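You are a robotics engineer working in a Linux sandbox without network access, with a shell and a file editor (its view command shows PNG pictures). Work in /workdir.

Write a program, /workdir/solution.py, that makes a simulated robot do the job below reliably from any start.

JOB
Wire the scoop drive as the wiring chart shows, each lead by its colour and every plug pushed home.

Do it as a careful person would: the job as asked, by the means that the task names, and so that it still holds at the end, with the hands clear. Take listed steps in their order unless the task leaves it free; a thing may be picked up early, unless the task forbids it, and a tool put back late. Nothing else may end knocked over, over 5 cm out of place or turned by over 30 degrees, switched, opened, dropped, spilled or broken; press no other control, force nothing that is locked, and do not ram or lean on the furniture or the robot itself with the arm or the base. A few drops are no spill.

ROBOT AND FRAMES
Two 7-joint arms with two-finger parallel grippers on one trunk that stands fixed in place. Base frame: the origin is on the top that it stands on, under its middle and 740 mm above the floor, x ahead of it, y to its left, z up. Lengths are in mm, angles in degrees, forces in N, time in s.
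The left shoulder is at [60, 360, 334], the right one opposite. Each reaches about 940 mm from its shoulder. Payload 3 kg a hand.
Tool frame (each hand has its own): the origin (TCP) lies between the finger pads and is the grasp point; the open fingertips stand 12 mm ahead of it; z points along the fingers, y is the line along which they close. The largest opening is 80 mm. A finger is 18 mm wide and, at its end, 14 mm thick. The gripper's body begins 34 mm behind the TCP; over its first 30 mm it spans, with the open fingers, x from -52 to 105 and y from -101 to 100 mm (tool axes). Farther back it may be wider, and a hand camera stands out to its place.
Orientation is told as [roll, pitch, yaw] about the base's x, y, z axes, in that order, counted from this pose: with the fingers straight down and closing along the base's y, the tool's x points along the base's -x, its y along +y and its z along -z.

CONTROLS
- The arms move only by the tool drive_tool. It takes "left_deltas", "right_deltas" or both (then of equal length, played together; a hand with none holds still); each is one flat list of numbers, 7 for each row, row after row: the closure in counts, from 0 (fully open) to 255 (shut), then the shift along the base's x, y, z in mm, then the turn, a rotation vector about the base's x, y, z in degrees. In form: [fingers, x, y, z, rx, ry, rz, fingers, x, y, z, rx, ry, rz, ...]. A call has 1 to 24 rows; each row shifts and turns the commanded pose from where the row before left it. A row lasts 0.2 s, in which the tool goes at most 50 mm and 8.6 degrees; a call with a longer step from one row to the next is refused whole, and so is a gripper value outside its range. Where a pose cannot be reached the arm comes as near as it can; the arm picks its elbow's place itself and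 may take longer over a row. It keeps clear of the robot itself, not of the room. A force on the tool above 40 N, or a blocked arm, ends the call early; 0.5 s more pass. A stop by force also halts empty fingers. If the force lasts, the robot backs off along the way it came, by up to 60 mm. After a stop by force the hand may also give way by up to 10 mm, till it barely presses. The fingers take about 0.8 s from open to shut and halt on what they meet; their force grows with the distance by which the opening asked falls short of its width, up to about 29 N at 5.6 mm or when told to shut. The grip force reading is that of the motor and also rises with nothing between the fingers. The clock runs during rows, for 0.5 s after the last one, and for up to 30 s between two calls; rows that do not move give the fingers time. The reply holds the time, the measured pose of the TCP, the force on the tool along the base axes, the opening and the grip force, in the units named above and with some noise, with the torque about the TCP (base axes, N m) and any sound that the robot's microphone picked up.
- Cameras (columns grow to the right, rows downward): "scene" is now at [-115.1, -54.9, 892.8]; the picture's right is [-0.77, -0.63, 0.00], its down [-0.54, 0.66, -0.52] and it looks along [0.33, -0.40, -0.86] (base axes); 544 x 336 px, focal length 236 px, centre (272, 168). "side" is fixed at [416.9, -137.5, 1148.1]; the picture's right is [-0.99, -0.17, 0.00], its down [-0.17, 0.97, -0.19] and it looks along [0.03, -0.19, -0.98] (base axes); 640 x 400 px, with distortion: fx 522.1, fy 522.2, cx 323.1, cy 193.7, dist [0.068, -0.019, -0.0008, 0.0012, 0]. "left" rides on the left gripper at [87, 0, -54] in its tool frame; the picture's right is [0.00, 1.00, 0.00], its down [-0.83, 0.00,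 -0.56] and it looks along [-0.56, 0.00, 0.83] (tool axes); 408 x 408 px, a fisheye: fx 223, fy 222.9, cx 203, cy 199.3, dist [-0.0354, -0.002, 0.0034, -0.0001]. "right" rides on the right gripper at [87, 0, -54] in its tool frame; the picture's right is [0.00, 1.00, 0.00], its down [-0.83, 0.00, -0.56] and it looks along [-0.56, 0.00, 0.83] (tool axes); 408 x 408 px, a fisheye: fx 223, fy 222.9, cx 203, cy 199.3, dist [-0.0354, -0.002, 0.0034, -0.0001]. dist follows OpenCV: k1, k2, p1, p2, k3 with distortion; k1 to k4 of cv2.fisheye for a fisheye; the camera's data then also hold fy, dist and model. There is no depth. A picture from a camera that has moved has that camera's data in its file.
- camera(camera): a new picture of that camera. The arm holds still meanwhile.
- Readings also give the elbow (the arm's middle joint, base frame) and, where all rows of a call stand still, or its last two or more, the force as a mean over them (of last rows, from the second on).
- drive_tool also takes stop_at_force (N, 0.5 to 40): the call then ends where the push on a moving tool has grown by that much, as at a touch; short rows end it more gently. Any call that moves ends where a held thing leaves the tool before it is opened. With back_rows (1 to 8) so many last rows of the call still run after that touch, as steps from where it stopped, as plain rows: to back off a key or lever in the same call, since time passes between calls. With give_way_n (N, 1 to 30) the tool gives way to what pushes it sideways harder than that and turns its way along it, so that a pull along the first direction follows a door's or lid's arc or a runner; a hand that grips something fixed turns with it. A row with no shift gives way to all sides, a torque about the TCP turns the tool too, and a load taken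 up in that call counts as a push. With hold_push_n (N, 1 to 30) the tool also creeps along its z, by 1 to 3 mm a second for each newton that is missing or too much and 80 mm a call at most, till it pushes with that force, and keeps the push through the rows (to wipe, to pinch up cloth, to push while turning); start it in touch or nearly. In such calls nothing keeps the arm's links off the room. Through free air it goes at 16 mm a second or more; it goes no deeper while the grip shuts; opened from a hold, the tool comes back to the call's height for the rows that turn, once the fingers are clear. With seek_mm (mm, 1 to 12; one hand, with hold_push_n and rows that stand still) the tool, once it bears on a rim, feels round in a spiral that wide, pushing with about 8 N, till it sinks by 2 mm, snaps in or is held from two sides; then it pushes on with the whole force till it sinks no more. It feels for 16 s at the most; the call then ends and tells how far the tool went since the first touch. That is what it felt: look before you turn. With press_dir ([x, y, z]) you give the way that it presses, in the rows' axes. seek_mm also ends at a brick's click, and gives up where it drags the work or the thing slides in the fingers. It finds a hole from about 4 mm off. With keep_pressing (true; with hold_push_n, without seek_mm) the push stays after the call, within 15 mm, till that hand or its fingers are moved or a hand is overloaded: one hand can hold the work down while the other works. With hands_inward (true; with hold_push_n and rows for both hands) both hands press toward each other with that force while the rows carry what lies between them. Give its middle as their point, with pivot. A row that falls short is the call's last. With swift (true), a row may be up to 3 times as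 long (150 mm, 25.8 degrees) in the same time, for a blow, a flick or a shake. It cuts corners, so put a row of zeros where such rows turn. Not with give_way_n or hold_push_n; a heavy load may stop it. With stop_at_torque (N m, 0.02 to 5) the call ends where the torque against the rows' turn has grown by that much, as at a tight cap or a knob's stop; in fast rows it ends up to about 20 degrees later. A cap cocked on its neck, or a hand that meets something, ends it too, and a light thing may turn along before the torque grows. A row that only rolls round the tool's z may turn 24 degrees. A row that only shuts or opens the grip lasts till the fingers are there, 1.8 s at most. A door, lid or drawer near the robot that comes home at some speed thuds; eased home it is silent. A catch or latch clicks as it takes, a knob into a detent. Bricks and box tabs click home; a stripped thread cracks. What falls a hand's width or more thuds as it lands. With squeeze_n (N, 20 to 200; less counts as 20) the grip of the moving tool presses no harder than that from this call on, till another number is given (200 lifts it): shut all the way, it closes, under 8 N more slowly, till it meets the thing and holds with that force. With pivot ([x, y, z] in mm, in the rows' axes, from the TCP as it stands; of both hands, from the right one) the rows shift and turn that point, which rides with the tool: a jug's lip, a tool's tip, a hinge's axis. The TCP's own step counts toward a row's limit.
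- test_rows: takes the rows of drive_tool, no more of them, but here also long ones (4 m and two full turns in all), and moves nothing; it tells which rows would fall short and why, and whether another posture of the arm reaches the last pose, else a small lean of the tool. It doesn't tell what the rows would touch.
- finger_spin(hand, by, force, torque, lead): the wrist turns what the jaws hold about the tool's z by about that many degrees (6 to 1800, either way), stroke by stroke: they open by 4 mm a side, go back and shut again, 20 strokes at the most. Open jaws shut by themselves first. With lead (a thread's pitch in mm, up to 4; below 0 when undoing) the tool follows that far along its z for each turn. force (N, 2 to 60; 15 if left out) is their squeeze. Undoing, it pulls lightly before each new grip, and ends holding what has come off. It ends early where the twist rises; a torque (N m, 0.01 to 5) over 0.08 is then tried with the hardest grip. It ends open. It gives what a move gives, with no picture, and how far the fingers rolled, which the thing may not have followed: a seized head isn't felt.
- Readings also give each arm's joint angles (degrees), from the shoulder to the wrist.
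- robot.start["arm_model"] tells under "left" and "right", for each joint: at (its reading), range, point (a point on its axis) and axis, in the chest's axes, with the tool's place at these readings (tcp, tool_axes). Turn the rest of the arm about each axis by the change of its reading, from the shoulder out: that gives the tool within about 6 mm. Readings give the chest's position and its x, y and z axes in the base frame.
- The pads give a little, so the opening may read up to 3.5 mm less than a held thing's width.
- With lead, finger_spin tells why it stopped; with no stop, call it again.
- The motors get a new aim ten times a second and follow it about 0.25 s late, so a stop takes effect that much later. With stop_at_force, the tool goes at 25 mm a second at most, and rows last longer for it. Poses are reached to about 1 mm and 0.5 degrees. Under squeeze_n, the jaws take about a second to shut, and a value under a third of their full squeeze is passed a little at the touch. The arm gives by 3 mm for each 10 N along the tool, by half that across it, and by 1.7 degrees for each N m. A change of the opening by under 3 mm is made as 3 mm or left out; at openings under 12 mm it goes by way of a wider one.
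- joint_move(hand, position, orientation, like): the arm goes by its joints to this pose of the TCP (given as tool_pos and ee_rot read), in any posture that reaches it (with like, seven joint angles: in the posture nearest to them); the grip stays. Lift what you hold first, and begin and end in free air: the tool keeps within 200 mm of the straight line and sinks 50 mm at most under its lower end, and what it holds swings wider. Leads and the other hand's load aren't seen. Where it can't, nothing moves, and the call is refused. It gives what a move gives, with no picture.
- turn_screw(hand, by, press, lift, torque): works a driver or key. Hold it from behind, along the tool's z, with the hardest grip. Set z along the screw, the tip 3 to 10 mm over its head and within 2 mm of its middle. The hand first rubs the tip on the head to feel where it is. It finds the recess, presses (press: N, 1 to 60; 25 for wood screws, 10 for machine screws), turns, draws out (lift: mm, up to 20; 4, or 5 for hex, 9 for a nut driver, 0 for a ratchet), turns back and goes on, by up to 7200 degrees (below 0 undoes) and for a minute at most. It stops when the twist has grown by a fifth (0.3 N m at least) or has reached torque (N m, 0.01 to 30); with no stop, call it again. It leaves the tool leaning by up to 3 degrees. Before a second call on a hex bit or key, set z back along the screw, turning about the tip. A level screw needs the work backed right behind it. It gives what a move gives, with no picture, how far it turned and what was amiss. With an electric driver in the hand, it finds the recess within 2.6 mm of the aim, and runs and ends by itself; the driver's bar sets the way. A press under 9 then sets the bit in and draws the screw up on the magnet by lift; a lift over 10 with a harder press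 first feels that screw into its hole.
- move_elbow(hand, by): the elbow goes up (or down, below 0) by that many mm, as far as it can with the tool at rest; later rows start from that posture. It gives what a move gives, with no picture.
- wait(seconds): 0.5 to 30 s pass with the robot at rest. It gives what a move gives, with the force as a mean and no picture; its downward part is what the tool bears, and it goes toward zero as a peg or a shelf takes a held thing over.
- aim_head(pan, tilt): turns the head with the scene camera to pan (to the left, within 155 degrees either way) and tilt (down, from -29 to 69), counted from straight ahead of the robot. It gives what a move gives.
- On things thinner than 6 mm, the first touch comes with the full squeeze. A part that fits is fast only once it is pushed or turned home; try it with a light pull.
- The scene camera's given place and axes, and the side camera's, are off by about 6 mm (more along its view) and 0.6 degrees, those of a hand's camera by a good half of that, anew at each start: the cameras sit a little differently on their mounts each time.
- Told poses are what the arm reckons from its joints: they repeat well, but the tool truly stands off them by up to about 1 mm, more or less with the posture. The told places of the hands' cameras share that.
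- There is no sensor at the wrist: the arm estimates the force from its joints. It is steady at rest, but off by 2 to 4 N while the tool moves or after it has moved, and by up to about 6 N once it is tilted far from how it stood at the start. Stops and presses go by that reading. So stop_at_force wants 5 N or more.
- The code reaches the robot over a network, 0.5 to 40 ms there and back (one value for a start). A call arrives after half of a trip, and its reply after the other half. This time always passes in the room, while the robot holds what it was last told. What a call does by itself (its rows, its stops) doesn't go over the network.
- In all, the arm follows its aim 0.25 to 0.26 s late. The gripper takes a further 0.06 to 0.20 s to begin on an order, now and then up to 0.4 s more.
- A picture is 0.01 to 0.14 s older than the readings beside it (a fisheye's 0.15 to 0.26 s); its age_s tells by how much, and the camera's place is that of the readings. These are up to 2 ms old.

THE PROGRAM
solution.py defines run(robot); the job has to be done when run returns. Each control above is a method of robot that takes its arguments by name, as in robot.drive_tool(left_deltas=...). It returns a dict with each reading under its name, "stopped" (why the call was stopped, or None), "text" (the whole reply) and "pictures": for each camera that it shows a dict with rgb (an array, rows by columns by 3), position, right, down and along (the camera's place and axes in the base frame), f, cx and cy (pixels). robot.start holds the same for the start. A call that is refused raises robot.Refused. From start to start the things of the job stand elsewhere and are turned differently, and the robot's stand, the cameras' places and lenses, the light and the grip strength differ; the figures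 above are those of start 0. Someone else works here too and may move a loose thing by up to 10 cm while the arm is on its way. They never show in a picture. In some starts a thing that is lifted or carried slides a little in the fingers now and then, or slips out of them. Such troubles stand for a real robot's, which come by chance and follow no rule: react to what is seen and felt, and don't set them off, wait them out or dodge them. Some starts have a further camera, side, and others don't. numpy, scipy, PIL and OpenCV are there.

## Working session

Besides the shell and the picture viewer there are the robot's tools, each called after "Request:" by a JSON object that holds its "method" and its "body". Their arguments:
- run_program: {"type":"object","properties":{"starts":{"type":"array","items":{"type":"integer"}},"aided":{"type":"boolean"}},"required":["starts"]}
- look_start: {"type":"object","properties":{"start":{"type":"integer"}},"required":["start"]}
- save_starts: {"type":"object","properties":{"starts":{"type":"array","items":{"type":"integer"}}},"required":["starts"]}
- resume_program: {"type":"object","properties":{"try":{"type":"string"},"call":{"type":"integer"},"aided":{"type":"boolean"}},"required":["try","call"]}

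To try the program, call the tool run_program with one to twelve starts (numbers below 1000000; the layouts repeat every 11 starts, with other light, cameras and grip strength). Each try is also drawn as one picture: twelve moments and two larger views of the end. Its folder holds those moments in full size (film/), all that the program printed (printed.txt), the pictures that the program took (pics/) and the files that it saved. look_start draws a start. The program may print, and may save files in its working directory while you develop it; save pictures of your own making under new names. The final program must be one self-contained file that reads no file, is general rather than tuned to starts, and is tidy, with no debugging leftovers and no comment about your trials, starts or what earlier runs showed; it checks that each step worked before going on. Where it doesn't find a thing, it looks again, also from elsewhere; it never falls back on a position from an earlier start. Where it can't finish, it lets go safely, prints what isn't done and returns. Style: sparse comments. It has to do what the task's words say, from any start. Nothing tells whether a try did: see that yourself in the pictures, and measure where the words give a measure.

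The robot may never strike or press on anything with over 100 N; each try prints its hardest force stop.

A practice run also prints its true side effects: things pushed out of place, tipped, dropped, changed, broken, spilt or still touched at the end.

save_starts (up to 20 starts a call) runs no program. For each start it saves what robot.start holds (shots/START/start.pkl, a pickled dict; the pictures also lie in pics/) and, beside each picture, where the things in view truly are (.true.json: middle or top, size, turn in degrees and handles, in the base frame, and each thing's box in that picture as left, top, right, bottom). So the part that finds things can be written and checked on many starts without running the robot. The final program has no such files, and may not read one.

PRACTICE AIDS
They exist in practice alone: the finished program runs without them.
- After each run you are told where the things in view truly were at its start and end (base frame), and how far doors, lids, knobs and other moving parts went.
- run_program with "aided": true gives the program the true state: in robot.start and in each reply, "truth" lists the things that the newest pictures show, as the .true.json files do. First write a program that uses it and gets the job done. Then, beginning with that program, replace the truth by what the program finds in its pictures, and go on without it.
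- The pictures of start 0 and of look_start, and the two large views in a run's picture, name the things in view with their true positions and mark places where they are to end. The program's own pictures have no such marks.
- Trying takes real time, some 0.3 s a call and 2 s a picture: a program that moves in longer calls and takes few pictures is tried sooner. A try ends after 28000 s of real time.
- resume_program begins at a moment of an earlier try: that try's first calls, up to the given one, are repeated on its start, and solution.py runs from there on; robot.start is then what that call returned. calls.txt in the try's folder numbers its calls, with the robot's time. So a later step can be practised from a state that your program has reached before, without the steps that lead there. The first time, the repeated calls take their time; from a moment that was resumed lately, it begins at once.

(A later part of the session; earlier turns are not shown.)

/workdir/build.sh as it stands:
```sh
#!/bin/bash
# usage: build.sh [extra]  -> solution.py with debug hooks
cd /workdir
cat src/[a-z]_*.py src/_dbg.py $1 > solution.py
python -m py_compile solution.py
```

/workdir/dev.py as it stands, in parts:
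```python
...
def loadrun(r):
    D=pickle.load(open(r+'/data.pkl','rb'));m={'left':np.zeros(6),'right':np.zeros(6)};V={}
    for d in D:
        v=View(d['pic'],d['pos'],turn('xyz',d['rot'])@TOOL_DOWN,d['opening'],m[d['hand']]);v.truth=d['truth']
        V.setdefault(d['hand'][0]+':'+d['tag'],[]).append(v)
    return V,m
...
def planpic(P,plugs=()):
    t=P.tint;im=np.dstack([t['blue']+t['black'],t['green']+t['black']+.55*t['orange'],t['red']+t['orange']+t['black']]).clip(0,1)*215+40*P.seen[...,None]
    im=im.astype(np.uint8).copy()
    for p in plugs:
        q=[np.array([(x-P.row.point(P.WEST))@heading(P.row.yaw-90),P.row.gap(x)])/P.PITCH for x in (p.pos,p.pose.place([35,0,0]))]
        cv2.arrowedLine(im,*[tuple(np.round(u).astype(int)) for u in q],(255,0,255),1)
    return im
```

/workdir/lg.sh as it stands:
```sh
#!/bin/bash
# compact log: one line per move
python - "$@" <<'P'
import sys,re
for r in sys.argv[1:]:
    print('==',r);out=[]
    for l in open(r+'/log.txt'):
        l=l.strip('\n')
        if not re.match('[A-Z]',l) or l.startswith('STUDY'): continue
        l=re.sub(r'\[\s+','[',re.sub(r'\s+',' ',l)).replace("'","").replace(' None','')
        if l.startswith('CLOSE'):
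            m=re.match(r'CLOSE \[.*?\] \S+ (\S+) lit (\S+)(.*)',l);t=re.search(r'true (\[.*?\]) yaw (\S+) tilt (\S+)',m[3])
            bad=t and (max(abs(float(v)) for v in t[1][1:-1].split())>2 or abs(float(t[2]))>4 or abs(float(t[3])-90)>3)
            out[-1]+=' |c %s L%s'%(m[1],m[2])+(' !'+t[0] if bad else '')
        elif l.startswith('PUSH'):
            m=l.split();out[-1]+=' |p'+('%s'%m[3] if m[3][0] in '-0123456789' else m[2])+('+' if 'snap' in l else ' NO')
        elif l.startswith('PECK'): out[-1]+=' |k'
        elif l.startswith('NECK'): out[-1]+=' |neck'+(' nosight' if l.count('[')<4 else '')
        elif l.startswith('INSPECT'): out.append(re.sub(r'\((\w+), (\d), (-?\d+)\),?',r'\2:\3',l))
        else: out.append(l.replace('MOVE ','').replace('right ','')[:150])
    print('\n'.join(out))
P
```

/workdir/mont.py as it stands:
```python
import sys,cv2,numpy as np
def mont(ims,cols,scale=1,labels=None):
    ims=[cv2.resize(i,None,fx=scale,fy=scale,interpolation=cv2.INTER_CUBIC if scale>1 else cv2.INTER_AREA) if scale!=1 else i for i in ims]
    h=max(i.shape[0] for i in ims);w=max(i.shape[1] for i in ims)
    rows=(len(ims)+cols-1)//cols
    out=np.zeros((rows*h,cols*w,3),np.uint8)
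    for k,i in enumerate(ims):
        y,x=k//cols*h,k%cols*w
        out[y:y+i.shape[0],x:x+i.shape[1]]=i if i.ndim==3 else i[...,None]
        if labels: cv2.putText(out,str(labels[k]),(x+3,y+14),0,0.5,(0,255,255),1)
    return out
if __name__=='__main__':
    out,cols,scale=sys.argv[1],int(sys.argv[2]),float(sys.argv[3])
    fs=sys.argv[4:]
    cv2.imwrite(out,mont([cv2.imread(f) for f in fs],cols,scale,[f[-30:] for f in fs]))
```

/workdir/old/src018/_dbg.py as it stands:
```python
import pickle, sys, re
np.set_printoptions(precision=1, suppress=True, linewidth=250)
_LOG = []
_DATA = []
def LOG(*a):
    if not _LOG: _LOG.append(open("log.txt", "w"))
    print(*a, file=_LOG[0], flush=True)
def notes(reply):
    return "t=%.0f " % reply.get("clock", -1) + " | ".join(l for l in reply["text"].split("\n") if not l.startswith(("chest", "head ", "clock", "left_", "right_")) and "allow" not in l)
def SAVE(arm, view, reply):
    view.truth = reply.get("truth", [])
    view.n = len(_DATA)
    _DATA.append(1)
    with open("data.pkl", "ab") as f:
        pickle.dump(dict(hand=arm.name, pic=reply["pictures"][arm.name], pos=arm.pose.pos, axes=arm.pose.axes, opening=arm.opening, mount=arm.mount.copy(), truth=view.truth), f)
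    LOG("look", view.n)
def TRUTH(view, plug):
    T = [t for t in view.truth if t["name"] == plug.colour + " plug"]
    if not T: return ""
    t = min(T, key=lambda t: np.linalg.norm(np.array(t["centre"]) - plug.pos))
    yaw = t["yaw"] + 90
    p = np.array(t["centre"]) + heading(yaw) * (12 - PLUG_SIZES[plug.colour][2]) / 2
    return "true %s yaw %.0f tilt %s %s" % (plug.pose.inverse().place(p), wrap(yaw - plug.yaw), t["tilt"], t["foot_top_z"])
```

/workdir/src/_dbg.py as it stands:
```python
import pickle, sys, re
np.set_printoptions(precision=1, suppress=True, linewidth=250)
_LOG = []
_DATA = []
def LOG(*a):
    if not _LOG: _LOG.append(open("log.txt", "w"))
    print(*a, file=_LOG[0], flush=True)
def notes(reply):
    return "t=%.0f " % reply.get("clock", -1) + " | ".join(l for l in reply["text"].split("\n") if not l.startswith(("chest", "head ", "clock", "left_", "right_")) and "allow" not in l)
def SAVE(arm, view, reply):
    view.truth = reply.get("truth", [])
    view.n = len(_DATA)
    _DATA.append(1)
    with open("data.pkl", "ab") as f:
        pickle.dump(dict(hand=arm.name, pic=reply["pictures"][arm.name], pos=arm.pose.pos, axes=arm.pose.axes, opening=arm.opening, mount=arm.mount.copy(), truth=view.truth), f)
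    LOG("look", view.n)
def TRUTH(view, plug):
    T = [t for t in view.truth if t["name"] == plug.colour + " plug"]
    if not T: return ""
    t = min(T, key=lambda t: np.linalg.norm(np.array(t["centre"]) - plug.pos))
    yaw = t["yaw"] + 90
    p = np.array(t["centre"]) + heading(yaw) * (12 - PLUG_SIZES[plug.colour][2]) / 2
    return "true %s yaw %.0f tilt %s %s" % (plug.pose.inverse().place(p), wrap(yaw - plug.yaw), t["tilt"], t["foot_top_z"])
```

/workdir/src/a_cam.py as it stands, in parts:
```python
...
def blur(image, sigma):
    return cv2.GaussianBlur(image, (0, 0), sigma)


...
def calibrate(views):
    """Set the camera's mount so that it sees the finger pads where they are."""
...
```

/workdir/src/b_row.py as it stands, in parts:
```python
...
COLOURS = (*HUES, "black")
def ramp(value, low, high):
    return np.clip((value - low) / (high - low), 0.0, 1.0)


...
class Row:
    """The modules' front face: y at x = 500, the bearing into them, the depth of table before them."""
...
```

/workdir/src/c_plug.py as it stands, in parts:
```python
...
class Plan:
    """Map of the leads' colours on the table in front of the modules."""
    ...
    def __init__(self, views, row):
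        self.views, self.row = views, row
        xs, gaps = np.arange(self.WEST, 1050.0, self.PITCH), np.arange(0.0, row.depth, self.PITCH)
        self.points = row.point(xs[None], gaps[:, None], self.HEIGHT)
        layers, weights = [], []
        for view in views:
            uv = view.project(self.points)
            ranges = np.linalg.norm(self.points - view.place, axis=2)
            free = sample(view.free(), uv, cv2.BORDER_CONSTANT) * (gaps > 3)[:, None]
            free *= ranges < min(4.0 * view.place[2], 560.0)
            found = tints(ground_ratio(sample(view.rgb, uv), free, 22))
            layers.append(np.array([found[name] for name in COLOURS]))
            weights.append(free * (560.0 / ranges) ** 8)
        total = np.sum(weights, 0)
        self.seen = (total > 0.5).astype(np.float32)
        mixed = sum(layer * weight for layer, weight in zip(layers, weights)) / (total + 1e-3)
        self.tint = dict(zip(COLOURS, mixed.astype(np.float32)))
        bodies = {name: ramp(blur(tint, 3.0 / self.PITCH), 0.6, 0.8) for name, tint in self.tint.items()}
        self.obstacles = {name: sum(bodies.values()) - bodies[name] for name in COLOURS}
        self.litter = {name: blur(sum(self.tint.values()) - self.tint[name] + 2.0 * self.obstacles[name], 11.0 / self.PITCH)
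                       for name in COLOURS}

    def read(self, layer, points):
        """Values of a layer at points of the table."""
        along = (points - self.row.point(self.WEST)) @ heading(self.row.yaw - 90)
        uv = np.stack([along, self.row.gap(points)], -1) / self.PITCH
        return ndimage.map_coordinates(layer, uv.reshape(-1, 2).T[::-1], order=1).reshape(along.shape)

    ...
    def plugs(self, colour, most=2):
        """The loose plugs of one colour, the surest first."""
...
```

```bash
cd /workdir; cat t.py; cat dev.py; nproc
```

```text
from dev import *
import time
for r in RUNS:
    V,m=loadrun(r)
    S=[V[k][0] for k in ('r:s0','r:s1','r:s2')];row=Row(-200 if r.endswith('t2') else -150,90.,298.)
    calibrate([V['r:c80'][0],V['r:c20'][0]])
    xs=np.array([140,252,318,415,465,515,565,662,728,840.])+50*r.endswith('start1')
    so=[]
    for c,ks in dict(red=(0,1),orange=(2,3),black=(4,7),green=(5,8),blue=(6,9)).items():
        w,e=(Socket(c,row.point(xs[k],0,34),row.point(xs[k],120,34)) for k in ks);w.twin,e.twin=e,w;so+=[w,e]
    t=time.time();P=Planner(Plan(S,row),so);out=[]
    for c in ('red','orange','black','green','blue'):
        M=P.moves(c)
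        if not M: out.append(c+' NONE');continue
        b=max(M,key=lambda m:m.value);out.append('%s %s%s(%d,%d)>(%d,%d) %d'%(c[:3],b.kind[:3],b.grip.hand[0]+'R'*b.grip.reverse,b.plug.pos[0],row.gap(b.plug.pos),b.spot[0],row.gap(b.spot),b.value))
        if b.other: 
            sp,y=P.resting_place(b.socket,b.other);out[-1]+=' o(%d,%d) r(%d,%d,%d)'%(b.other.pos[0],row.gap(b.other.pos),sp[0],row.gap(sp),y)
    print(r[-7:],''.join(s.grip.hand[0].upper() if s.is_far else s.grip.hand[0] for s in so),' | '.join(out),'%.1fs'%(time.time()-t))
import glob,pickle,numpy as np,cv2
from mont import mont
np.set_printoptions(precision=2,suppress=True,linewidth=170)
for f in sorted(glob.glob('/workdir/src/[a-z]_*.py')): exec(compile(open(f).read(),f,'exec'))
RUNS=['runs/009_start11','runs/009_start1','runs/007_start2']+[f'runs/009_start{i}' for i in range(3,11)]
def loadrun(r):
    D=pickle.load(open(r+'/data.pkl','rb'));m={'left':np.zeros(6),'right':np.zeros(6)};V={}
    for d in D:
        v=View(d['pic'],d['pos'],turn('xyz',d['rot'])@TOOL_DOWN,d['opening'],m[d['hand']]);v.truth=d['truth']
        V.setdefault(d['hand'][0]+':'+d['tag'],[]).append(v)
    return V,m
def bgr(v): return np.ascontiguousarray(v.rgb[...,::-1]).astype(np.uint8)
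def LOG(*a): pass
def loadnew(r):
    V=[];m={'left':np.zeros(6),'right':np.zeros(6)}
    with open(r+'/data.pkl','rb') as f:
        while True:
            try: d=pickle.load(f)
            except EOFError: break
            v=View(d['pic'],d['pos'],d['axes'],d['opening'],m[d['hand']]);v.truth=d['truth'];v.hand=d['hand'];v.m0=d['mount'];V.append(v)
    return V,m
def draw(v,plug,k=3,half=35):
    c=v.project(plug.pos).round().astype(int)
    im=cv2.resize(cv2.getRectSubPix(bgr(v),(2*half+1,)*2,tuple(map(float,c))),None,fx=k,fy=k,interpolation=cv2.INTER_CUBIC)
    for p in v.project(plug.pose.place(np.vstack([outline(v,plug.colour,plug.pose)[0],[[16,0,0],[19,0,0]]]))):
        cv2.circle(im,tuple(np.round(((p-c+half+.5)*k-.5)*8).astype(int)),6,(255,0,255),-1,cv2.LINE_AA,3)
    return np.ascontiguousarray(im[::-1,::-1])
def truepose(t):
    c=t['name'].split()[0];yaw=t['yaw']+90
    p=np.array(t['centre'])+heading(yaw)*(12-PLUG_SIZES[c][2])/2
    return c,p,yaw
def planpic(P,plugs=()):
    t=P.tint;im=np.dstack([t['blue']+t['black'],t['green']+t['black']+.55*t['orange'],t['red']+t['orange']+t['black']]).clip(0,1)*215+40*P.seen[...,None]
    im=im.astype(np.uint8).copy()
    for p in plugs:
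        q=[np.array([(x-P.row.point(P.WEST))@heading(P.row.yaw-90),P.row.gap(x)])/P.PITCH for x in (p.pos,p.pose.place([35,0,0]))]
        cv2.arrowedLine(im,*[tuple(np.round(u).astype(int)) for u in q],(255,0,255),1)
    return im
2
```

```bash
cd /workdir; ./build.sh; time python t.py
```

```text
start11 llrrrrrrrr red rakr(300,61)>(300,130) -34 | ora relrR(400,107)>(756,203) -1 | bla rakr(477,48)>(477,130) 0 | gre insr(546,171)>(432,240) 18 o(783,170) r(336,168,180) | blu insr(687,269)>(744,119) 28 o(478,198) r(852,191,0) 3.6s
_start1 lrrrrrrrrR red relr(507,160)>(852,119) -28 | ora relr(299,125)>(324,144) -3 | bla rakr(855,30)>(855,129) -32 | gre insr(544,110)>(544,110) 21 o(849,152) r(384,168,182) | blu insr(831,209)>(696,119) 26 o(530,205) r(852,179,4) 4.7s
_start2 llrrrrrrrr red relr(443,257)>(876,131) -48 | ora rakr(456,51)>(456,130) -34 | bla rakr(850,75)>(850,129) -23 | gre insr(763,111)>(768,179) 2 o(442,137) r(840,143,0) | blu insr(760,240)>(768,119) 24 o(483,217) r(852,143,11) 4.9s
_start3 llrrrrrrrr red rakr(308,65)>(308,130) -41 | ora relr(429,145)>(828,203) -1 | bla insr(561,107)>(384,240) 0 o(711,114) r(336,156,186) | gre relr(785,179)>(792,143) -4 | blu insr(659,213)>(659,213) 28 o(476,190) r(852,143,7) 4.1s
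_start4 llrrrrrrrr red rakr(310,80)>(310,130) -28 | ora rakr(450,78)>(450,130) -23 | bla rakr(525,64)>(525,130) -25 | gre insr(826,252)>(768,155) 23 o(469,171) r(816,143,4) | blu insr(660,154)>(780,191) 25 o(479,205) r(852,143,9) 4.8s
_start5 llrrrrrrrr red rakr(468,74)>(468,130) -17 | ora rakr(420,30)>(420,130) -34 | bla insr(446,197)>(456,180) 29 o(732,197) r(372,168,175) | gre insr(564,223)>(552,216) 8 o(800,137) r(372,168,184) | blu rakr(649,229)>(649,175) -52 3.7s
_start6 llrrrrrrrr red relr(492,208)>(612,132) -16 | ora rakr(449,32)>(449,130) -133 | bla insr(563,115)>(384,240) 6 o(713,120) r(324,144,183) | gre insr(492,158)>(516,120) 19 o(799,151) r(336,144,179) | blu insr(764,268)>(876,239) 15 o(489,239) r(852,203,5) 4.5s
_start7 llrrrrrrrr red relr(508,268)>(612,144) -29 | ora rakr(495,71)>(495,145) -135 | bla insr(440,110)>(444,216) 25 o(743,138) r(336,144,181) | gre rakr(842,46)>(842,129) -39 | blu insr(718,266)>(780,119) 28 o(478,198) r(852,167,4) 5.9s
_start8 llrrrrrrrr red rakr(324,46)>(324,145) -46 | ora relr(395,110)>(876,203) -3 | bla insr(521,108)>(372,240) 22 o(707,137) r(336,168,184) | gre insr(822,238)>(840,215) 23 o(483,186) r(828,167,3) | blu insr(699,235)>(876,239) 20 o(481,210) r(852,155,8) 4.9s
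_start9 llrrrrrrrr red relrR(334,138)>(684,204) -2 | ora relr(431,110)>(816,191) -12 | bla insr(451,162)>(360,240) -1 o(688,117) r(348,180,190) | gre insr(556,154)>(456,240) 18 o(798,156) r(384,192,185) | blu insr(789,219)>(804,119) 22 o(483,218) r(852,179,5) 4.9s
start10 llrrrrrrrr red rakr(300,60)>(300,130) -42 | ora relr(427,151)>(852,191) 1 | bla rakr(770,102)>(770,129) -23 | gre insr(541,204)>(456,240) 18 o(799,147) r(336,168,183) | blu insr(790,262)>(840,119) 29 o(478,198) r(852,179,2) 5.2s
real	1m5.067s
user	1m2.830s
sys	0m3.551s
```

```bash
cd /workdir; cat > ob.py <<'E'
from dev import *
ims=[]
for r,c in (('runs/009_start5','blue'),('runs/009_start6','orange'),('runs/009_start7','orange')):
    V,m=loadrun(r)
    S=[V[k][0] for k in ('r:s0','r:s1','r:s2')];row=Row(-150,90.,298.)
    calibrate([V['r:c80'][0],V['r:c20'][0]])
    P=Plan(S,row)
    im=planpic(P,[p for cc in COLOURS for p in P.plugs(cc)])
    ob=(P.obstacles[c]>0.8)
    im[ob]=(255,255,0)
    ims.append(im[:,150:720])
cv2.imwrite('v/ob.png',cv2.resize(np.vstack(ims),None,fx=1.6,fy=1.6))
E
python ob.py
```

```text
(no output)
```

View /workdir/v/ob.png

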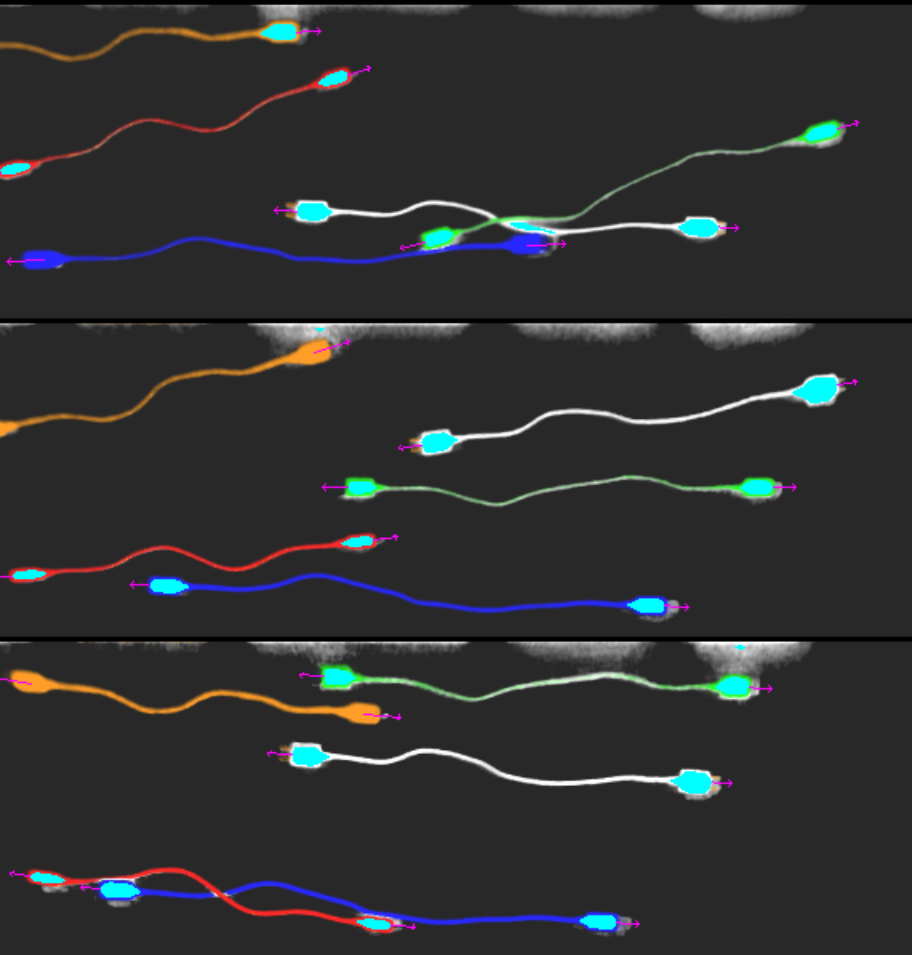

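```bash
cd /workdir; python - <<'E'
import re
p='src/c_plug.py';s=open(p).read()
s=s.replace("bodies = {name: ramp(blur(tint, 3.0 / self.PITCH), 0.6, 0.8) for name, tint in self.tint.items()}",
"bodies = {name: ramp(blur(tint, 3.0 / self.PITCH), 0.6, 0.8) * (gaps > 14.0)[:, None]\n                  for name, tint in self.tint.items()}")
open(p,'w').write(s)
E
./build.sh
```

```text
(no output)
```

Request:
{"method": "run_program", "body": {"starts": [2,7,6,0], "aided": true}}

```text
start 2: the program ran to its end; ended at 621 s after 351 calls; force stops 0; side effects: none; picture: runs/025_start2/film.png
truly, at the start (base frame, mm): red lead middle [285.0, -449.0, 4.0]; red plug middle [129.0, -461.0, 7.0], turned 92.0 degrees; red plug middle [443.0, -456.0, 7.0], turned -94.0 degrees; orange lead middle [300.0, -263.0, 3.0]; orange plug middle [144.0, -273.0, 7.0], turned 94.0 degrees; orange plug middle [456.0, -250.0, 7.0], turned -85.0 degrees; black lead middle [672.0, -296.0, 7.0]; black plug middle [493.0, -269.0, 6.0], turned 72.0 degrees; black plug middle [849.0, -274.0, 7.0], turned -76.0 degrees; green lead middle [578.0, -329.0, 5.0]; green plug middle [395.0, -336.0, 6.0], turned 86.0 degrees; green plug middle [762.0, -310.0, 6.0], turned -87.0 degrees; blue lead middle [532.0, -448.0, 3.0]; blue plug middle [305.0, -464.0, 7.0], turned 93.0 degrees; blue plug middle [760.0, -438.0, 7.0], turned -86.0 degrees; wiring chart middle [490.0, -16.0, 140.0], turned 0.0 degrees
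truly, at the end (base frame, mm): red lead middle [205.0, -297.0, 26.0]; red plug middle [140.0, -215.0, 35.0], turned 0.0 degrees; red plug middle [252.0, -214.0, 35.0], turned 0.0 degrees; orange lead middle [357.0, -298.0, 25.0]; orange plug middle [318.0, -214.0, 34.0], turned 0.0 degrees; orange plug middle [415.0, -214.0, 34.0], turned 0.0 degrees; black lead middle [569.0, -299.0, 19.0]; black plug middle [465.0, -213.0, 34.0], turned 0.0 degrees; black plug middle [662.0, -213.0, 34.0], turned 0.0 degrees; green lead middle [613.0, -298.0, 18.0]; green plug middle [515.0, -214.0, 34.0], turned 0.0 degrees; green plug middle [728.0, -214.0, 33.0], turned 0.0 degrees; blue lead middle [707.0, -313.0, 17.0]; blue plug middle [565.0, -212.0, 34.0], turned 0.0 degrees; blue plug middle [840.0, -212.0, 34.0], turned 0.0 degrees; wiring chart middle [490.0, -16.0, 140.0], turned 0.0 degrees
truly, parts that move: stapler arm turns from 0 (shut) to 9 (open) degrees: -0 at the start, -0 to -0 on the way, -0 at the end

start 7: the program ran to its end; ended at 716 s after 427 calls; force stops 1, the hardest at 46 N; side effects: none; picture: runs/025_start7/film.png
truly, at the start (base frame, mm): red lead middle [355.0, -390.0, 5.0]; red plug middle [199.0, -375.0, 7.0], turned 82.0 degrees; red plug middle [510.0, -418.0, 7.0], turned -98.0 degrees; orange lead middle [341.0, -207.0, 3.0]; orange plug middle [185.0, -192.0, 7.0], turned 85.0 degrees; orange plug middle [497.0, -222.0, 7.0], turned -95.0 degrees; black lead middle [624.0, -271.0, 3.0]; black plug middle [441.0, -259.0, 6.0], turned 86.0 degrees; black plug middle [806.0, -284.0, 6.0], turned -94.0 degrees; green lead middle [657.0, -191.0, 3.0]; green plug middle [471.0, -187.0, 6.0], turned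 89.0 degrees; green plug middle [844.0, -195.0, 6.0], turned -91.0 degrees; blue lead middle [494.0, -401.0, 3.0]; blue plug middle [266.0, -386.0, 7.0], turned 86.0 degrees; blue plug middle [722.0, -415.0, 7.0], turned -94.0 degrees; wiring chart middle [490.0, 34.0, 140.0], turned 0.0 degrees
truly, at the end (base frame, mm): red lead middle [209.0, -248.0, 27.0]; red plug middle [140.0, -164.0, 34.0], turned 0.0 degrees; red plug middle [252.0, -164.0, 34.0], turned 0.0 degrees; orange lead middle [357.0, -248.0, 24.0]; orange plug middle [318.0, -164.0, 34.0], turned 0.0 degrees; orange plug middle [415.0, -164.0, 34.0], turned 0.0 degrees; black lead middle [551.0, -248.0, 31.0]; black plug middle [465.0, -163.0, 34.0], turned 0.0 degrees; black plug middle [662.0, -163.0, 34.0], turned 0.0 degrees; green lead middle [616.0, -249.0, 20.0]; green plug middle [515.0, -164.0, 34.0], turned 0.0 degrees; green plug middle [728.0, -164.0, 34.0], turned 0.0 degrees; blue lead middle [708.0, -262.0, 17.0]; blue plug middle [565.0, -162.0, 34.0], turned 0.0 degrees; blue plug middle [840.0, -162.0, 34.0], turned 0.0 degrees; wiring chart middle [490.0, 34.0, 140.0], turned 0.0 degrees
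truly, parts that move: stapler arm turns from 0 (shut) to 9 (open) degrees: -0 at the start, -0 to -0 on the way, -0 at the end

start 6: the program ran to its end; ended at 562 s after 311 calls; force stops 1, the hardest at 40 N; side effects: none; picture: runs/025_start6/film.png
truly, at the start (base frame, mm): red lead middle [337.0, -374.0, 3.0]; red plug middle [181.0, -389.0, 7.0], turned 96.0 degrees; red plug middle [493.0, -358.0, 7.0], turned -84.0 degrees; orange lead middle [297.0, -218.0, 3.0]; orange plug middle [145.0, -254.0, 7.0], turned 103.0 degrees; orange plug middle [450.0, -182.0, 7.0], turned -77.0 degrees; black lead middle [743.0, -238.0, 3.0]; black plug middle [562.0, -264.0, 6.0], turned 98.0 degrees; black plug middle [924.0, -213.0, 6.0], turned -82.0 degrees; green lead middle [678.0, -307.0, 3.0]; green plug middle [492.0, -307.0, 6.0], turned 90.0 degrees; green plug middle [865.0, -307.0, 6.0], turned -90.0 degrees; blue lead middle [538.0, -409.0, 3.0]; blue plug middle [310.0, -400.0, 7.0], turned 88.0 degrees; blue plug middle [766.0, -418.0, 7.0], turned -92.0 degrees; wiring chart middle [490.0, 34.0, 140.0], turned 0.0 degrees
truly, at the end (base frame, mm): red lead middle [206.0, -247.0, 26.0]; red plug middle [140.0, -164.0, 34.0], turned 0.0 degrees; red plug middle [252.0, -164.0, 34.0], turned 0.0 degrees; orange lead middle [357.0, -248.0, 25.0]; orange plug middle [318.0, -164.0, 34.0], turned 0.0 degrees; orange plug middle [415.0, -164.0, 34.0], turned 0.0 degrees; black lead middle [569.0, -249.0, 18.0]; black plug middle [465.0, -163.0, 34.0], turned 0.0 degrees; black plug middle [662.0, -163.0, 34.0], turned 0.0 degrees; green lead middle [616.0, -249.0, 20.0]; green plug middle [515.0, -164.0, 34.0],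 turned 0.0 degrees; green plug middle [728.0, -164.0, 34.0], turned 0.0 degrees; blue lead middle [707.0, -263.0, 17.0]; blue plug middle [565.0, -162.0, 34.0], turned 0.0 degrees; blue plug middle [840.0, -162.0, 34.0], turned 0.0 degrees; wiring chart middle [490.0, 34.0, 140.0], turned 0.0 degrees
truly, parts that move: stapler arm turns from 0 (shut) to 9 (open) degrees: -0 at the start, -0 to -0 on the way, -0 at the end

start 0: the program ran to its end; ended at 550 s after 313 calls; force stops 0; side effects: none; picture: runs/025_start0/film.png
truly, at the start (base frame, mm): red lead middle [143.0, -237.0, 4.0]; red plug middle [-13.0, -255.0, 7.0], turned 99.0 degrees; red plug middle [297.0, -208.0, 7.0], turned -81.0 degrees; orange lead middle [240.0, -240.0, 3.0]; orange plug middle [85.0, -225.0, 7.0], turned 84.0 degrees; orange plug middle [397.0, -256.0, 7.0], turned -96.0 degrees; black lead middle [650.0, -241.0, 3.0]; black plug middle [472.0, -196.0, 6.0], turned 76.0 degrees; black plug middle [827.0, -286.0, 6.0], turned -104.0 degrees; green lead middle [729.0, -311.0, 3.0]; green plug middle [543.0, -320.0, 6.0], turned 93.0 degrees; green plug middle [916.0, -301.0, 6.0], turned -87.0 degrees; blue lead middle [459.0, -407.0, 3.0]; blue plug middle [231.0, -396.0, 7.0], turned 87.0 degrees; blue plug middle [687.0, -418.0, 7.0], turned -93.0 degrees; wiring chart middle [496.0, 33.0, 140.0], turned 0.0 degrees
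truly, at the end (base frame, mm): red lead middle [204.0, -247.0, 27.0]; red plug middle [140.0, -164.0, 34.0], turned 0.0 degrees; red plug middle [252.0, -164.0, 34.0], turned 0.0 degrees; orange lead middle [358.0, -248.0, 22.0]; orange plug middle [318.0, -165.0, 33.0], turned 1.0 degrees; orange plug middle [415.0, -164.0, 34.0], turned 0.0 degrees; black lead middle [569.0, -249.0, 19.0]; black plug middle [465.0, -163.0, 34.0], turned 0.0 degrees; black plug middle [662.0, -163.0, 34.0], turned 0.0 degrees; green lead middle [616.0, -250.0, 22.0]; green plug middle [515.0, -164.0, 34.0], turned 0.0 degrees; green plug middle [728.0, -164.0, 34.0], turned 0.0 degrees; blue lead middle [707.0, -263.0, 17.0]; blue plug middle [565.0, -162.0, 34.0], turned 0.0 degrees; blue plug middle [840.0, -162.0, 34.0], turned 0.0 degrees; wiring chart middle [496.0, 33.0, 140.0], turned 0.0 degrees
truly, parts that move: stapler arm turns from 0 (shut) to 9 (open) degrees: -0 at the start, -0 to -0 on the way, -0 at the end
```

```bash
cd /workdir; ./lg.sh runs/025_start2 runs/025_start7 runs/025_start6 runs/025_start0; grep -n -i "force" runs/025_start7/log.txt | grep -v "stop_at_force" | cut -c1-400 | head;  grep -n -i "force" runs/025_start6/log.txt | grep -v "stop_at_force" | cut -c1-400 | head
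```

```text
== runs/025_start2
rake orange (457,50,7) s416 via (457,130,0) v-35
relocate red (445,257,-4) s253 via (876,132,12) v-48 |c 0.69 L5.6
relocate red (571,185,-170) s142 via (312,144,180) v-10 |c 0.70 L1.0
insert red (311,147,-177) leftR s142 via (301,156,182) v20 -> (369,138,7) |c 0.80 L1.3 !true [2.8 1.3 1.5] yaw 0 tilt 83
ANGLES [20, 0] |p6.4 NO |p4.6 NO |p5.3 NO |p0.5+
rake red (360,192,-1) s253 via (361,160,0) v8
insert red (367,152,14) leftR s253 via (367,152,14) v21 |c 0.73 L7.7 !true [2.2 -0.4 0.5] yaw -1 tilt 90 |p6.5 NO |p2.9+
relocate orange (452,135,-16) s416 via (877,216,-11) v-15 |c 0.74 L19.2 !true [-0.3 2.2 0.5] yaw 2 tilt 90
insert orange (567,172,174) s319 via (468,120,167) v-0 -> (544,152,3) |c 0.55 L21.6 !true [-1.5 1. 3.5] yaw -2 tilt 85 |p1.8 NO |p-3.5+
insert orange (511,225,-22) s416 via (511,225,-22) v27 |c 0.75 L4.1 |p1.9+
relocate black (535,159,-143) rightR s466 via (480,144,190) v-5 |c 0.82 L2.2
insert black (483,146,-168) s466 via (361,216,192) v-6 -> (696,114,15) |c 0.87 L1.8 |p0.2+
rake black (724,96,35) s663 via (724,160,0) v0
insert black (737,154,6) s663 via (737,154,6) v29 |c 0.86 L2.2 |p2.7+
insert green (705,168,-13) s729 via (720,120,9) v23 -> (447,166,174) |c 0.75 L4.3 |p3.0+
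insert green (424,165,-172) s516 via (424,165,188) v27 |c 0.69 L4.3 |p0.6+
insert blue (760,240,2) s842 via (768,120,18) v24 -> (485,217,177) |c 0.78 L2.2 |p3.9+
insert blue (496,237,-172) s566 via (496,237,188) v29 |c 0.74 L1.1 |p0.7+
INSPECT False [1:-1 1:0 1:1 1:-1 1:0 1:0 1:0 1:1 1:0 1:0]
END [] t=621 
== runs/025_start7
rake green (843,47,0) s728 via (843,130,0) v-41
relocate red (510,268,-4) s252 via (612,144,13) v-28 |c 0.72 L15.5 !true [2.7 -0.4 0.5] yaw -2 tilt 90
relocate red (613,145,15) s252 via (636,168,9) v-21 |c 0.71 L5.9
insert red (330,213,-170) leftR s139 via (330,213,188) v29 -> (363,159,0) |c 0.75 L2.5 |p0.4+
insert red (357,206,-10) leftR s252 via (357,206,-10) v29 |c 0.73 L1.3 !true [3.9 -0.4 0.5] yaw 0 tilt 90 |p3.0+
insert black (442,111,177) s465 via (442,111,175) v29 -> (744,140,13) |c 0.88 L1.2 |p1.6+
insert black (750,159,3) s662 via (750,159,3) v29 |c 0.90 L1.3 !true [2.4 0.6 0. ] yaw -1 tilt 90 |p1.5+
relocate green (828,133,-27) s728 via (804,168,-21) v-4 |c 0.77 L6.2 !true [2.3 0.7 0.5] yaw 0 tilt 90
relocate green (807,170,-24) s728 via (816,144,-17) v-4 |c 0.76 L5.9 !true [2.6 0.5 0.5] yaw 1 tilt 90
relocate green (819,144,-17) s728 via (793,180,-24) v-4 |c 0.75 L7.1 !true [2.1 0.3 0.5] yaw 0 tilt 90
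insert green (794,181,-26) s728 via (840,120,-13) v-41 -> (491,42,139) |c 0.77 L5.8 |p3.1+
insert blue (746,267,2) s840 via (744,120,16) v25 -> (480,201,173) |c 0.78 L3.9
SETBACK the plug slipped out [740.6 -370.4 75.5] 0.0 [-1. 39. -0. 105. 3. 24. -10.]
rake blue (753,265,-3) s840 via (754,220,0) v3
insert blue (749,213,14) s840 via (768,120,15) v24 -> (480,203,174) |c 0.78 L5.1 |p1.9+
insert blue (493,228,-175) s565 via (493,228,185) v28 |c 0.73 L3.6 |p0.9+
rake orange (497,71,1) s415 via (498,130,0) v-138
relocate orange (485,135,-25) s415 via (769,240,-19) v-13 |c 0.72 L12.5
insert orange (475,132,158) s318 via (360,168,158) v22 -> (536,185,-8) |c 0.66 L6.8 |p1.1+
insert orange (503,237,-29) s415 via (503,237,-29) v30 |c 0.74 L0.9 !true [2.1 0.8 0.5] yaw 0 tilt 90 |p1.6+
rake green (470,82,137) s515 via (471,130,0) v-107
insert green (462,126,158) s515 via (462,126,158) v25 |c 0.70 L5.2
SETBACK something is in the fingers way [463.5 -277.5 23.9] 24.6 [32. 23. -18. 144. 34. 28. -170.]
INSPECT True [1:-1 1:-1 1:2 1:0 0:-100 0:-100 0:-100 1:0 1:0 1:1]
insert green (460,129,153) s515 via (460,129,153) v-17 |c 0.70 L7.0 |p0.8+
insert black (466,284,-39) s662 via (466,284,-39) v22 -> (441,165,-178) |c 0.90 L1.7 !true [2.1 1. 0. ] yaw -1 tilt 90 |p1.9+
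insert black (463,147,130) s465 via (463,147,130) v29 |c 0.86 L1.0 !true [-0.6 0.8 1. ] yaw -0 tilt 95 |p-0.5+
INSPECT False [1:-1 1:0 1:1 1:0 1:0 1:0 1:0 1:0 1:1 1:1]
END [] t=716 stops so far: 1, the hardest at 46 N
== runs/025_start6
rake orange (449,34,14) s415 via (449,130,0) v-29
SETBACK stopped in row 4 (hand): the force on the tool passed its limit at 40 N (the readings are from after the stop); the commanded pose is now the 
rake orange (453,62,1) s415 via (453,130,0) v-21
relocate red (492,210,7) s251 via (612,132,15) v-17 |c 0.66 L1.9 !true [3.5 1.5 0.5] yaw -0 tilt 90
insert red (313,219,-164) leftR s139 via (313,219,196) v22 -> (365,147,4) |c 0.74 L7.2
SETBACK something is in the fingers way [314. -366.7 24.8] 21.0 [68. 66. 3. 59. 7. 55. 83.]
insert red (312,218,-163) leftR s139 via (312,218,196) v-15 -> (365,146,4) |c 0.73 L5.3 |p-1.1+
insert red (380,170,-10) leftR s251 via (380,170,-10) v17 |c 0.65 L10.8 !true [1.6 1.3 3.5] yaw -3 tilt 81 |p4.9 NO |p0.5+
relocate orange (368,146,-51) s415 via (636,192,-10) v4 |c 0.72 L0.7
insert orange (334,110,158) s318 via (312,180,158) v26 -> (537,177,-6) |c 0.68 L0.2 |p1.7+
insert orange (515,221,-22) s415 via (515,221,-22) v30 |c 0.70 L0.7 |p1.3+
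insert black (562,116,-171) s465 via (384,240,189) v7 -> (714,121,15) |c 0.86 L1.4 |p-0.5+
insert black (741,111,25) s663 via (741,111,25) v30 |c 0.88 L0.5 !true [2.5 1.2 0. ] yaw 0 tilt 90 |p2.7+
insert green (489,159,-179) s515 via (516,120,174) v20 -> (799,152,10) |c 0.63 L5.2 |p0.6+
insert green (797,176,0) s728 via (797,176,0) v22 |c 0.71 L7.1 !true [2.4 1. 0.5] yaw 1 tilt 90 |p0.3+
insert blue (765,269,-2) s840 via (756,120,17) v25 -> (481,211,175) |c 0.75 L2.1 !true [2.4 1.3 0. ] yaw 0 tilt 90 |p2.8+
insert blue (495,235,-172) s565 via (495,235,188) v29 |c 0.71 L1.6 |p0.6+
INSPECT False [1:0 1:0 1:3 1:0 1:0 1:0 1:0 1:0 1:0 1:0]
END [] t=562 stops so far: 1, the hardest at 40 N
== runs/025_start0
rake red (296,58,11) s253 via (297,130,0) v-33
relocate red (298,132,-14) rightR s253 via (745,180,352) v-19 |c 0.44 L14.9 !true [4.7 0.2 0.5] yaw -1 tilt 90
relocate red (749,181,-8) s253 via (721,192,-11) v-18 |c 0.68 L2.6
insert red (411,150,174) leftR s142 via (301,192,174) v14 -> (365,162,-1) |c 0.51 L12.3 |p-1.6+
insert red (333,219,-21) leftR s253 via (333,219,-21) v29 |c 0.71 L2.2 |p0.4+
relocate orange (467,147,-4) s415 via (733,192,-9) v4 |c 0.69 L1.5
insert orange (423,148,172) s318 via (301,240,172) v19 -> (536,188,-9) |c 0.65 L1.1 |p4.9 NO |neck |k |p-0.2+
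insert orange (502,244,-32) s415 via (502,244,-32) v29 |c 0.70 L2.5 |p-0.4+
rake black (473,47,167) s465 via (474,130,0) v-0
insert black (469,133,-165) s465 via (445,168,185) v27 -> (744,138,13) |c 0.82 L1.4 |p-1.2+
insert black (756,146,7) s662 via (756,146,7) v29 |c 0.67 L1.9 !true [0.6 2.6 0. ] yaw 2 tilt 90 |p-0.6+
insert green (543,170,-178) s515 via (528,120,175) v25 -> (801,146,12) |c 0.65 L3.0 |p-0.1+
insert green (798,173,1) s728 via (798,173,1) v25 |c 0.70 L5.6 |p-0.2+
insert blue (686,269,-2) s841 via (745,132,13) v29 -> (480,199,173) |c 0.75 L1.7 |p0.7+
insert blue (492,226,-174) s565 via (492,226,186) v29 |c 0.68 L1.2 |p-0.1+
INSPECT False [1:-2 1:-1 1:3 1:-1 1:0 1:0 1:0 1:1 1:0 1:1]
END [] t=550 
466:right 9 {} [ 506.9 -250.9  120.5] [2.4, -7.2, 90.5] 3.6 [1.7, -1.0, -0.7] [ 30.   9. -16. 144.  21.  30. -95.] stopped in row 3 (right hand): the force on the tool passed its limit at 46 N (the readings are from after the stop); the commanded pose is now the measured one t=595 heard: pop | stops so far: 1, the hardest at 46 N | stopped in row 3 (right hand): the force on the tool passed its li
42:right 7 {} [ 448.2 -193.6   14.8] [0.0, -26.1, 89.7] 10.0 [2.3, 1.2, 1.3] [  20.   24.    3.  143.   84.   23. -149.] stopped in row 4 (right hand): the force on the tool passed its limit at 40 N (the readings are from after the stop); the commanded pose is now the measured one t=54 stops so far: 1, the hardest at 40 N | stopped in row 4 (right hand): the force on the tool passed its limit at 4
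43:SETBACK stopped in row 4 (right hand): the force on the tool passed its limit at 40 N (the readings are from after the stop); the commanded pose is now the measured one [ 448.2 -193.6   14.8] 10.0 [  20.   24.    3.  143.   84.   23. -149.]
```

View /workdir/runs/025_start2/film.png

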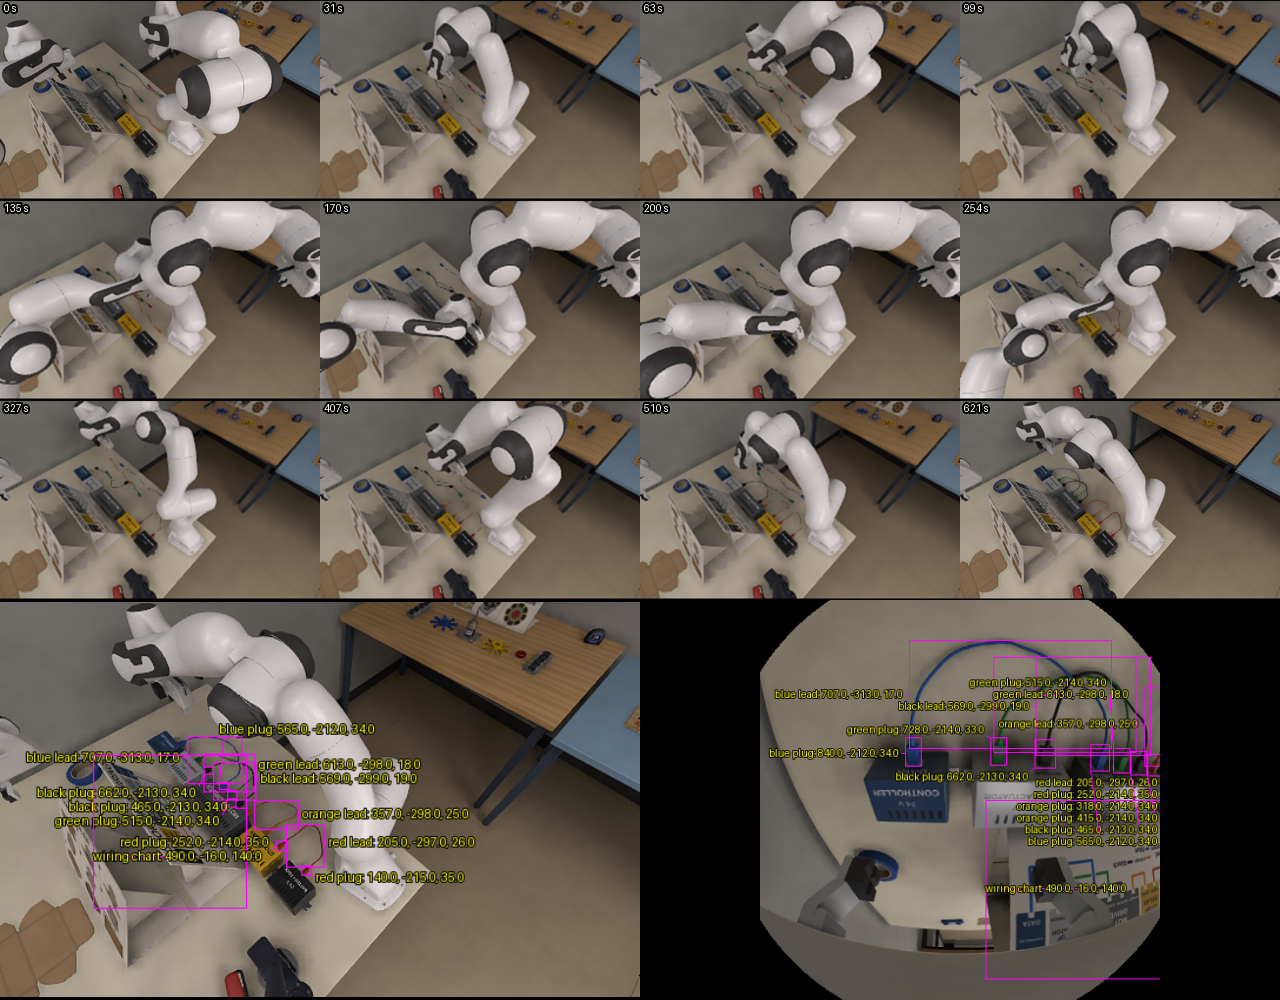

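```bash
cd /workdir; sed -n 38,48p runs/025_start6/log.txt | cut -c1-230; echo; grep -n "MOVE insert orange (423" -A16 runs/025_start0/log.txt | cut -c1-330
```

```text
   blue [('rel', 310.0, -7), ('rak', 310.0, -37), ('ins', 765.0, 17), ('rel', 765.0, -13), ('rel', 765.0, -15), ('rak', 765.0, -10)]
MOVE rake orange (449,34,14) right s415 via (449,130,0) v-29 None
right 7 {} [ 449.3 -168.    41.7] [0.2, -26.0, 90.0] 10.0 [0.4, -0.7, 1.2] [  23.   20.    3.  144.   79.   23. -140.] None t=51 
right 1 {'stop_at_force': 12} [ 450.2 -166.3   19.2] [-0.2, -26.0, 89.9] 10.0 [1.4, 2.3, 5.0] [  22.   24.    4.  142.   84.   22. -146.] None t=53 
right 7 {} [ 448.2 -193.6   14.8] [0.0, -26.1, 89.7] 10.0 [2.3, 1.2, 1.3] [  20.   24.    3.  143.   84.   23. -149.] stopped in row 4 (right hand): the force on the tool passed its limit at 40 N (the readings are from after the s
SETBACK stopped in row 4 (right hand): the force on the tool passed its limit at 40 N (the readings are from after the stop); the commanded pose is now the measured one [ 448.2 -193.6   14.8] 10.0 [  20.   24.    3.  143.   84.   
right 3 {} [ 448.2 -193.6   14.8] [0.0, -26.1, 89.7] 19.0 [2.4, 1.0, 0.9] [  20.   24.    3.  143.   84.   23. -149.] None t=56 stops so far: 1, the hardest at 40 N
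right 3 {} [ 447.8 -193.7  109.4] [0.0, -26.0, 89.7] 19.0 [1.9, 0.6, -0.1] [  21.    6.    0.  151.   64.   27. -127.] None t=57 stops so far: 1, the hardest at 40 N
right 10 {} [ 739.8 -319.8  240.2] [5.0, 10.0, 90.8] 0.0 [-0.6, 0.8, 0.2] [ 20.  33. -18.  86.   0.  68. -86.] None t=59 stops so far: 1, the hardest at 40 N
look 12
right 9 {} [ 430.2 -320.7  239.9] [10.2, 9.8, 92.0] 0.0 [0.5, 1.0, 0.5] [ 25. -17. -16. 149. -15.  60. -72.] None t=62 stops so far: 1, the hardest at 40 N

191:MOVE insert orange (423,148,172) right s318 via (301,240,172) v19 -> (536,188,-9)
192-right 15 {} [ 426.5 -298.1  109.8] [0.1, -12.1, 172.2] 31.0 [0.5, -1.6, 0.8] [  16.    2.   -8.  154.    6.   36. -169.] None t=268 
193-look 31
194-CLOSE [-0.  -0.2  0. ] -0 0.65 lit 1.1 true [ 0.9 -1.   0.5] yaw 1 tilt 87 [0.0, 15.0]
195-right 2 {} [ 426.  -300.1   37.9] [0.1, -12.2, 172.2] 21.0 [-0.3, -0.4, 1.0] [  15.   16.   -5.  152.   12.   25. -174.] None t=270 
196-right 1 {'stop_at_force': 12} [ 426.3 -299.7   15.3] [0.1, -12.0, 171.7] 21.0 [-0.2, 0.9, 1.0] [  14.   20.   -3.  151.   14.   21. -174.] None t=271 
197-right 5 {} [ 425.6 -299.4   15.2] [-0.1, -11.8, 171.8] 12.4 [0.1, 0.9, 0.3] [  14.   20.   -3.  151.   14.   21. -175.] None t=273 
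198-right 10 {} [ 304.3 -391.8   74.4] [0.2, -12.0, 172.2] 12.4 [1.4, 0.3, 1.9] [  50.  -11.  -67.  174.  -30.   26. -160.] None t=276 
199-test [ 318.4 -164.5   43.1] right hand would fall short: row 1, 2, 3 (row 1: the arm would meet the robot's body; short by 32.0 mm and 18.0 degrees; another posture of the arm reaches the last pose)
200-right 10 {} [ 416.5 -246.5   75.2] [-0.4, -12.1, 90.6] 12.4 [0.2, -0.6, 0.3] [  82.   16.  -58.  156.   68.   26. -130.] None t=279 
201-right 7 {} [ 415.2 -193.3   43.2] [0.3, -13.5, 89.9] 12.4 [0.7, -0.7, 0.1] [  78.   24.  -46.  150.   82.   28. -132.] None t=281 
202-angles (0.0, 1.5)
203-right 2 {} [ 414.9 -179.7   42.7] [0.0, -11.8, 90.2] 12.4 [1.3, -0.2, -0.4] [  80.   25.  -45.  149.   80.   27. -128.] None t=282 
204-right 10 {'hold_push_n': 8.0, 'press_dir': [-0.0038958059242655356, 0.9999924113193062, 0.0], 'seek_mm': 4} [ 415.8 -171.9   43.7] [0.4, -11.0, 90.6] 12.3 [-0.6, -0.3, -0.7] [  80.   25.  -44.  148.   78.   27. -125.] stopped in row 10 (right hand): it sank and bears again, or is held from two sides; the commanded pose is no
205-PUSH 8.0 4 4.9 t=288 the right tool went since the first touch: [0.2, 2.1, 0.4] | stopped in row 10 (right hand): it sank and
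206-right 4 {} [ 415.8 -172.    43.7] [0.4, -11.0, 90.6] 25.3 [0.1, -0.1, -0.7] [  80.   25.  -44.  148.   78.   27. -125.] None t=290 
207-right 6 {} [ 413.5 -193.3   40.5] [-18.3, -9.5, 93.2] 25.3 [-0.1, -0.2, 0.4] [  85.   28.  -44.  148.  126.   16. -168.] None t=292 
```

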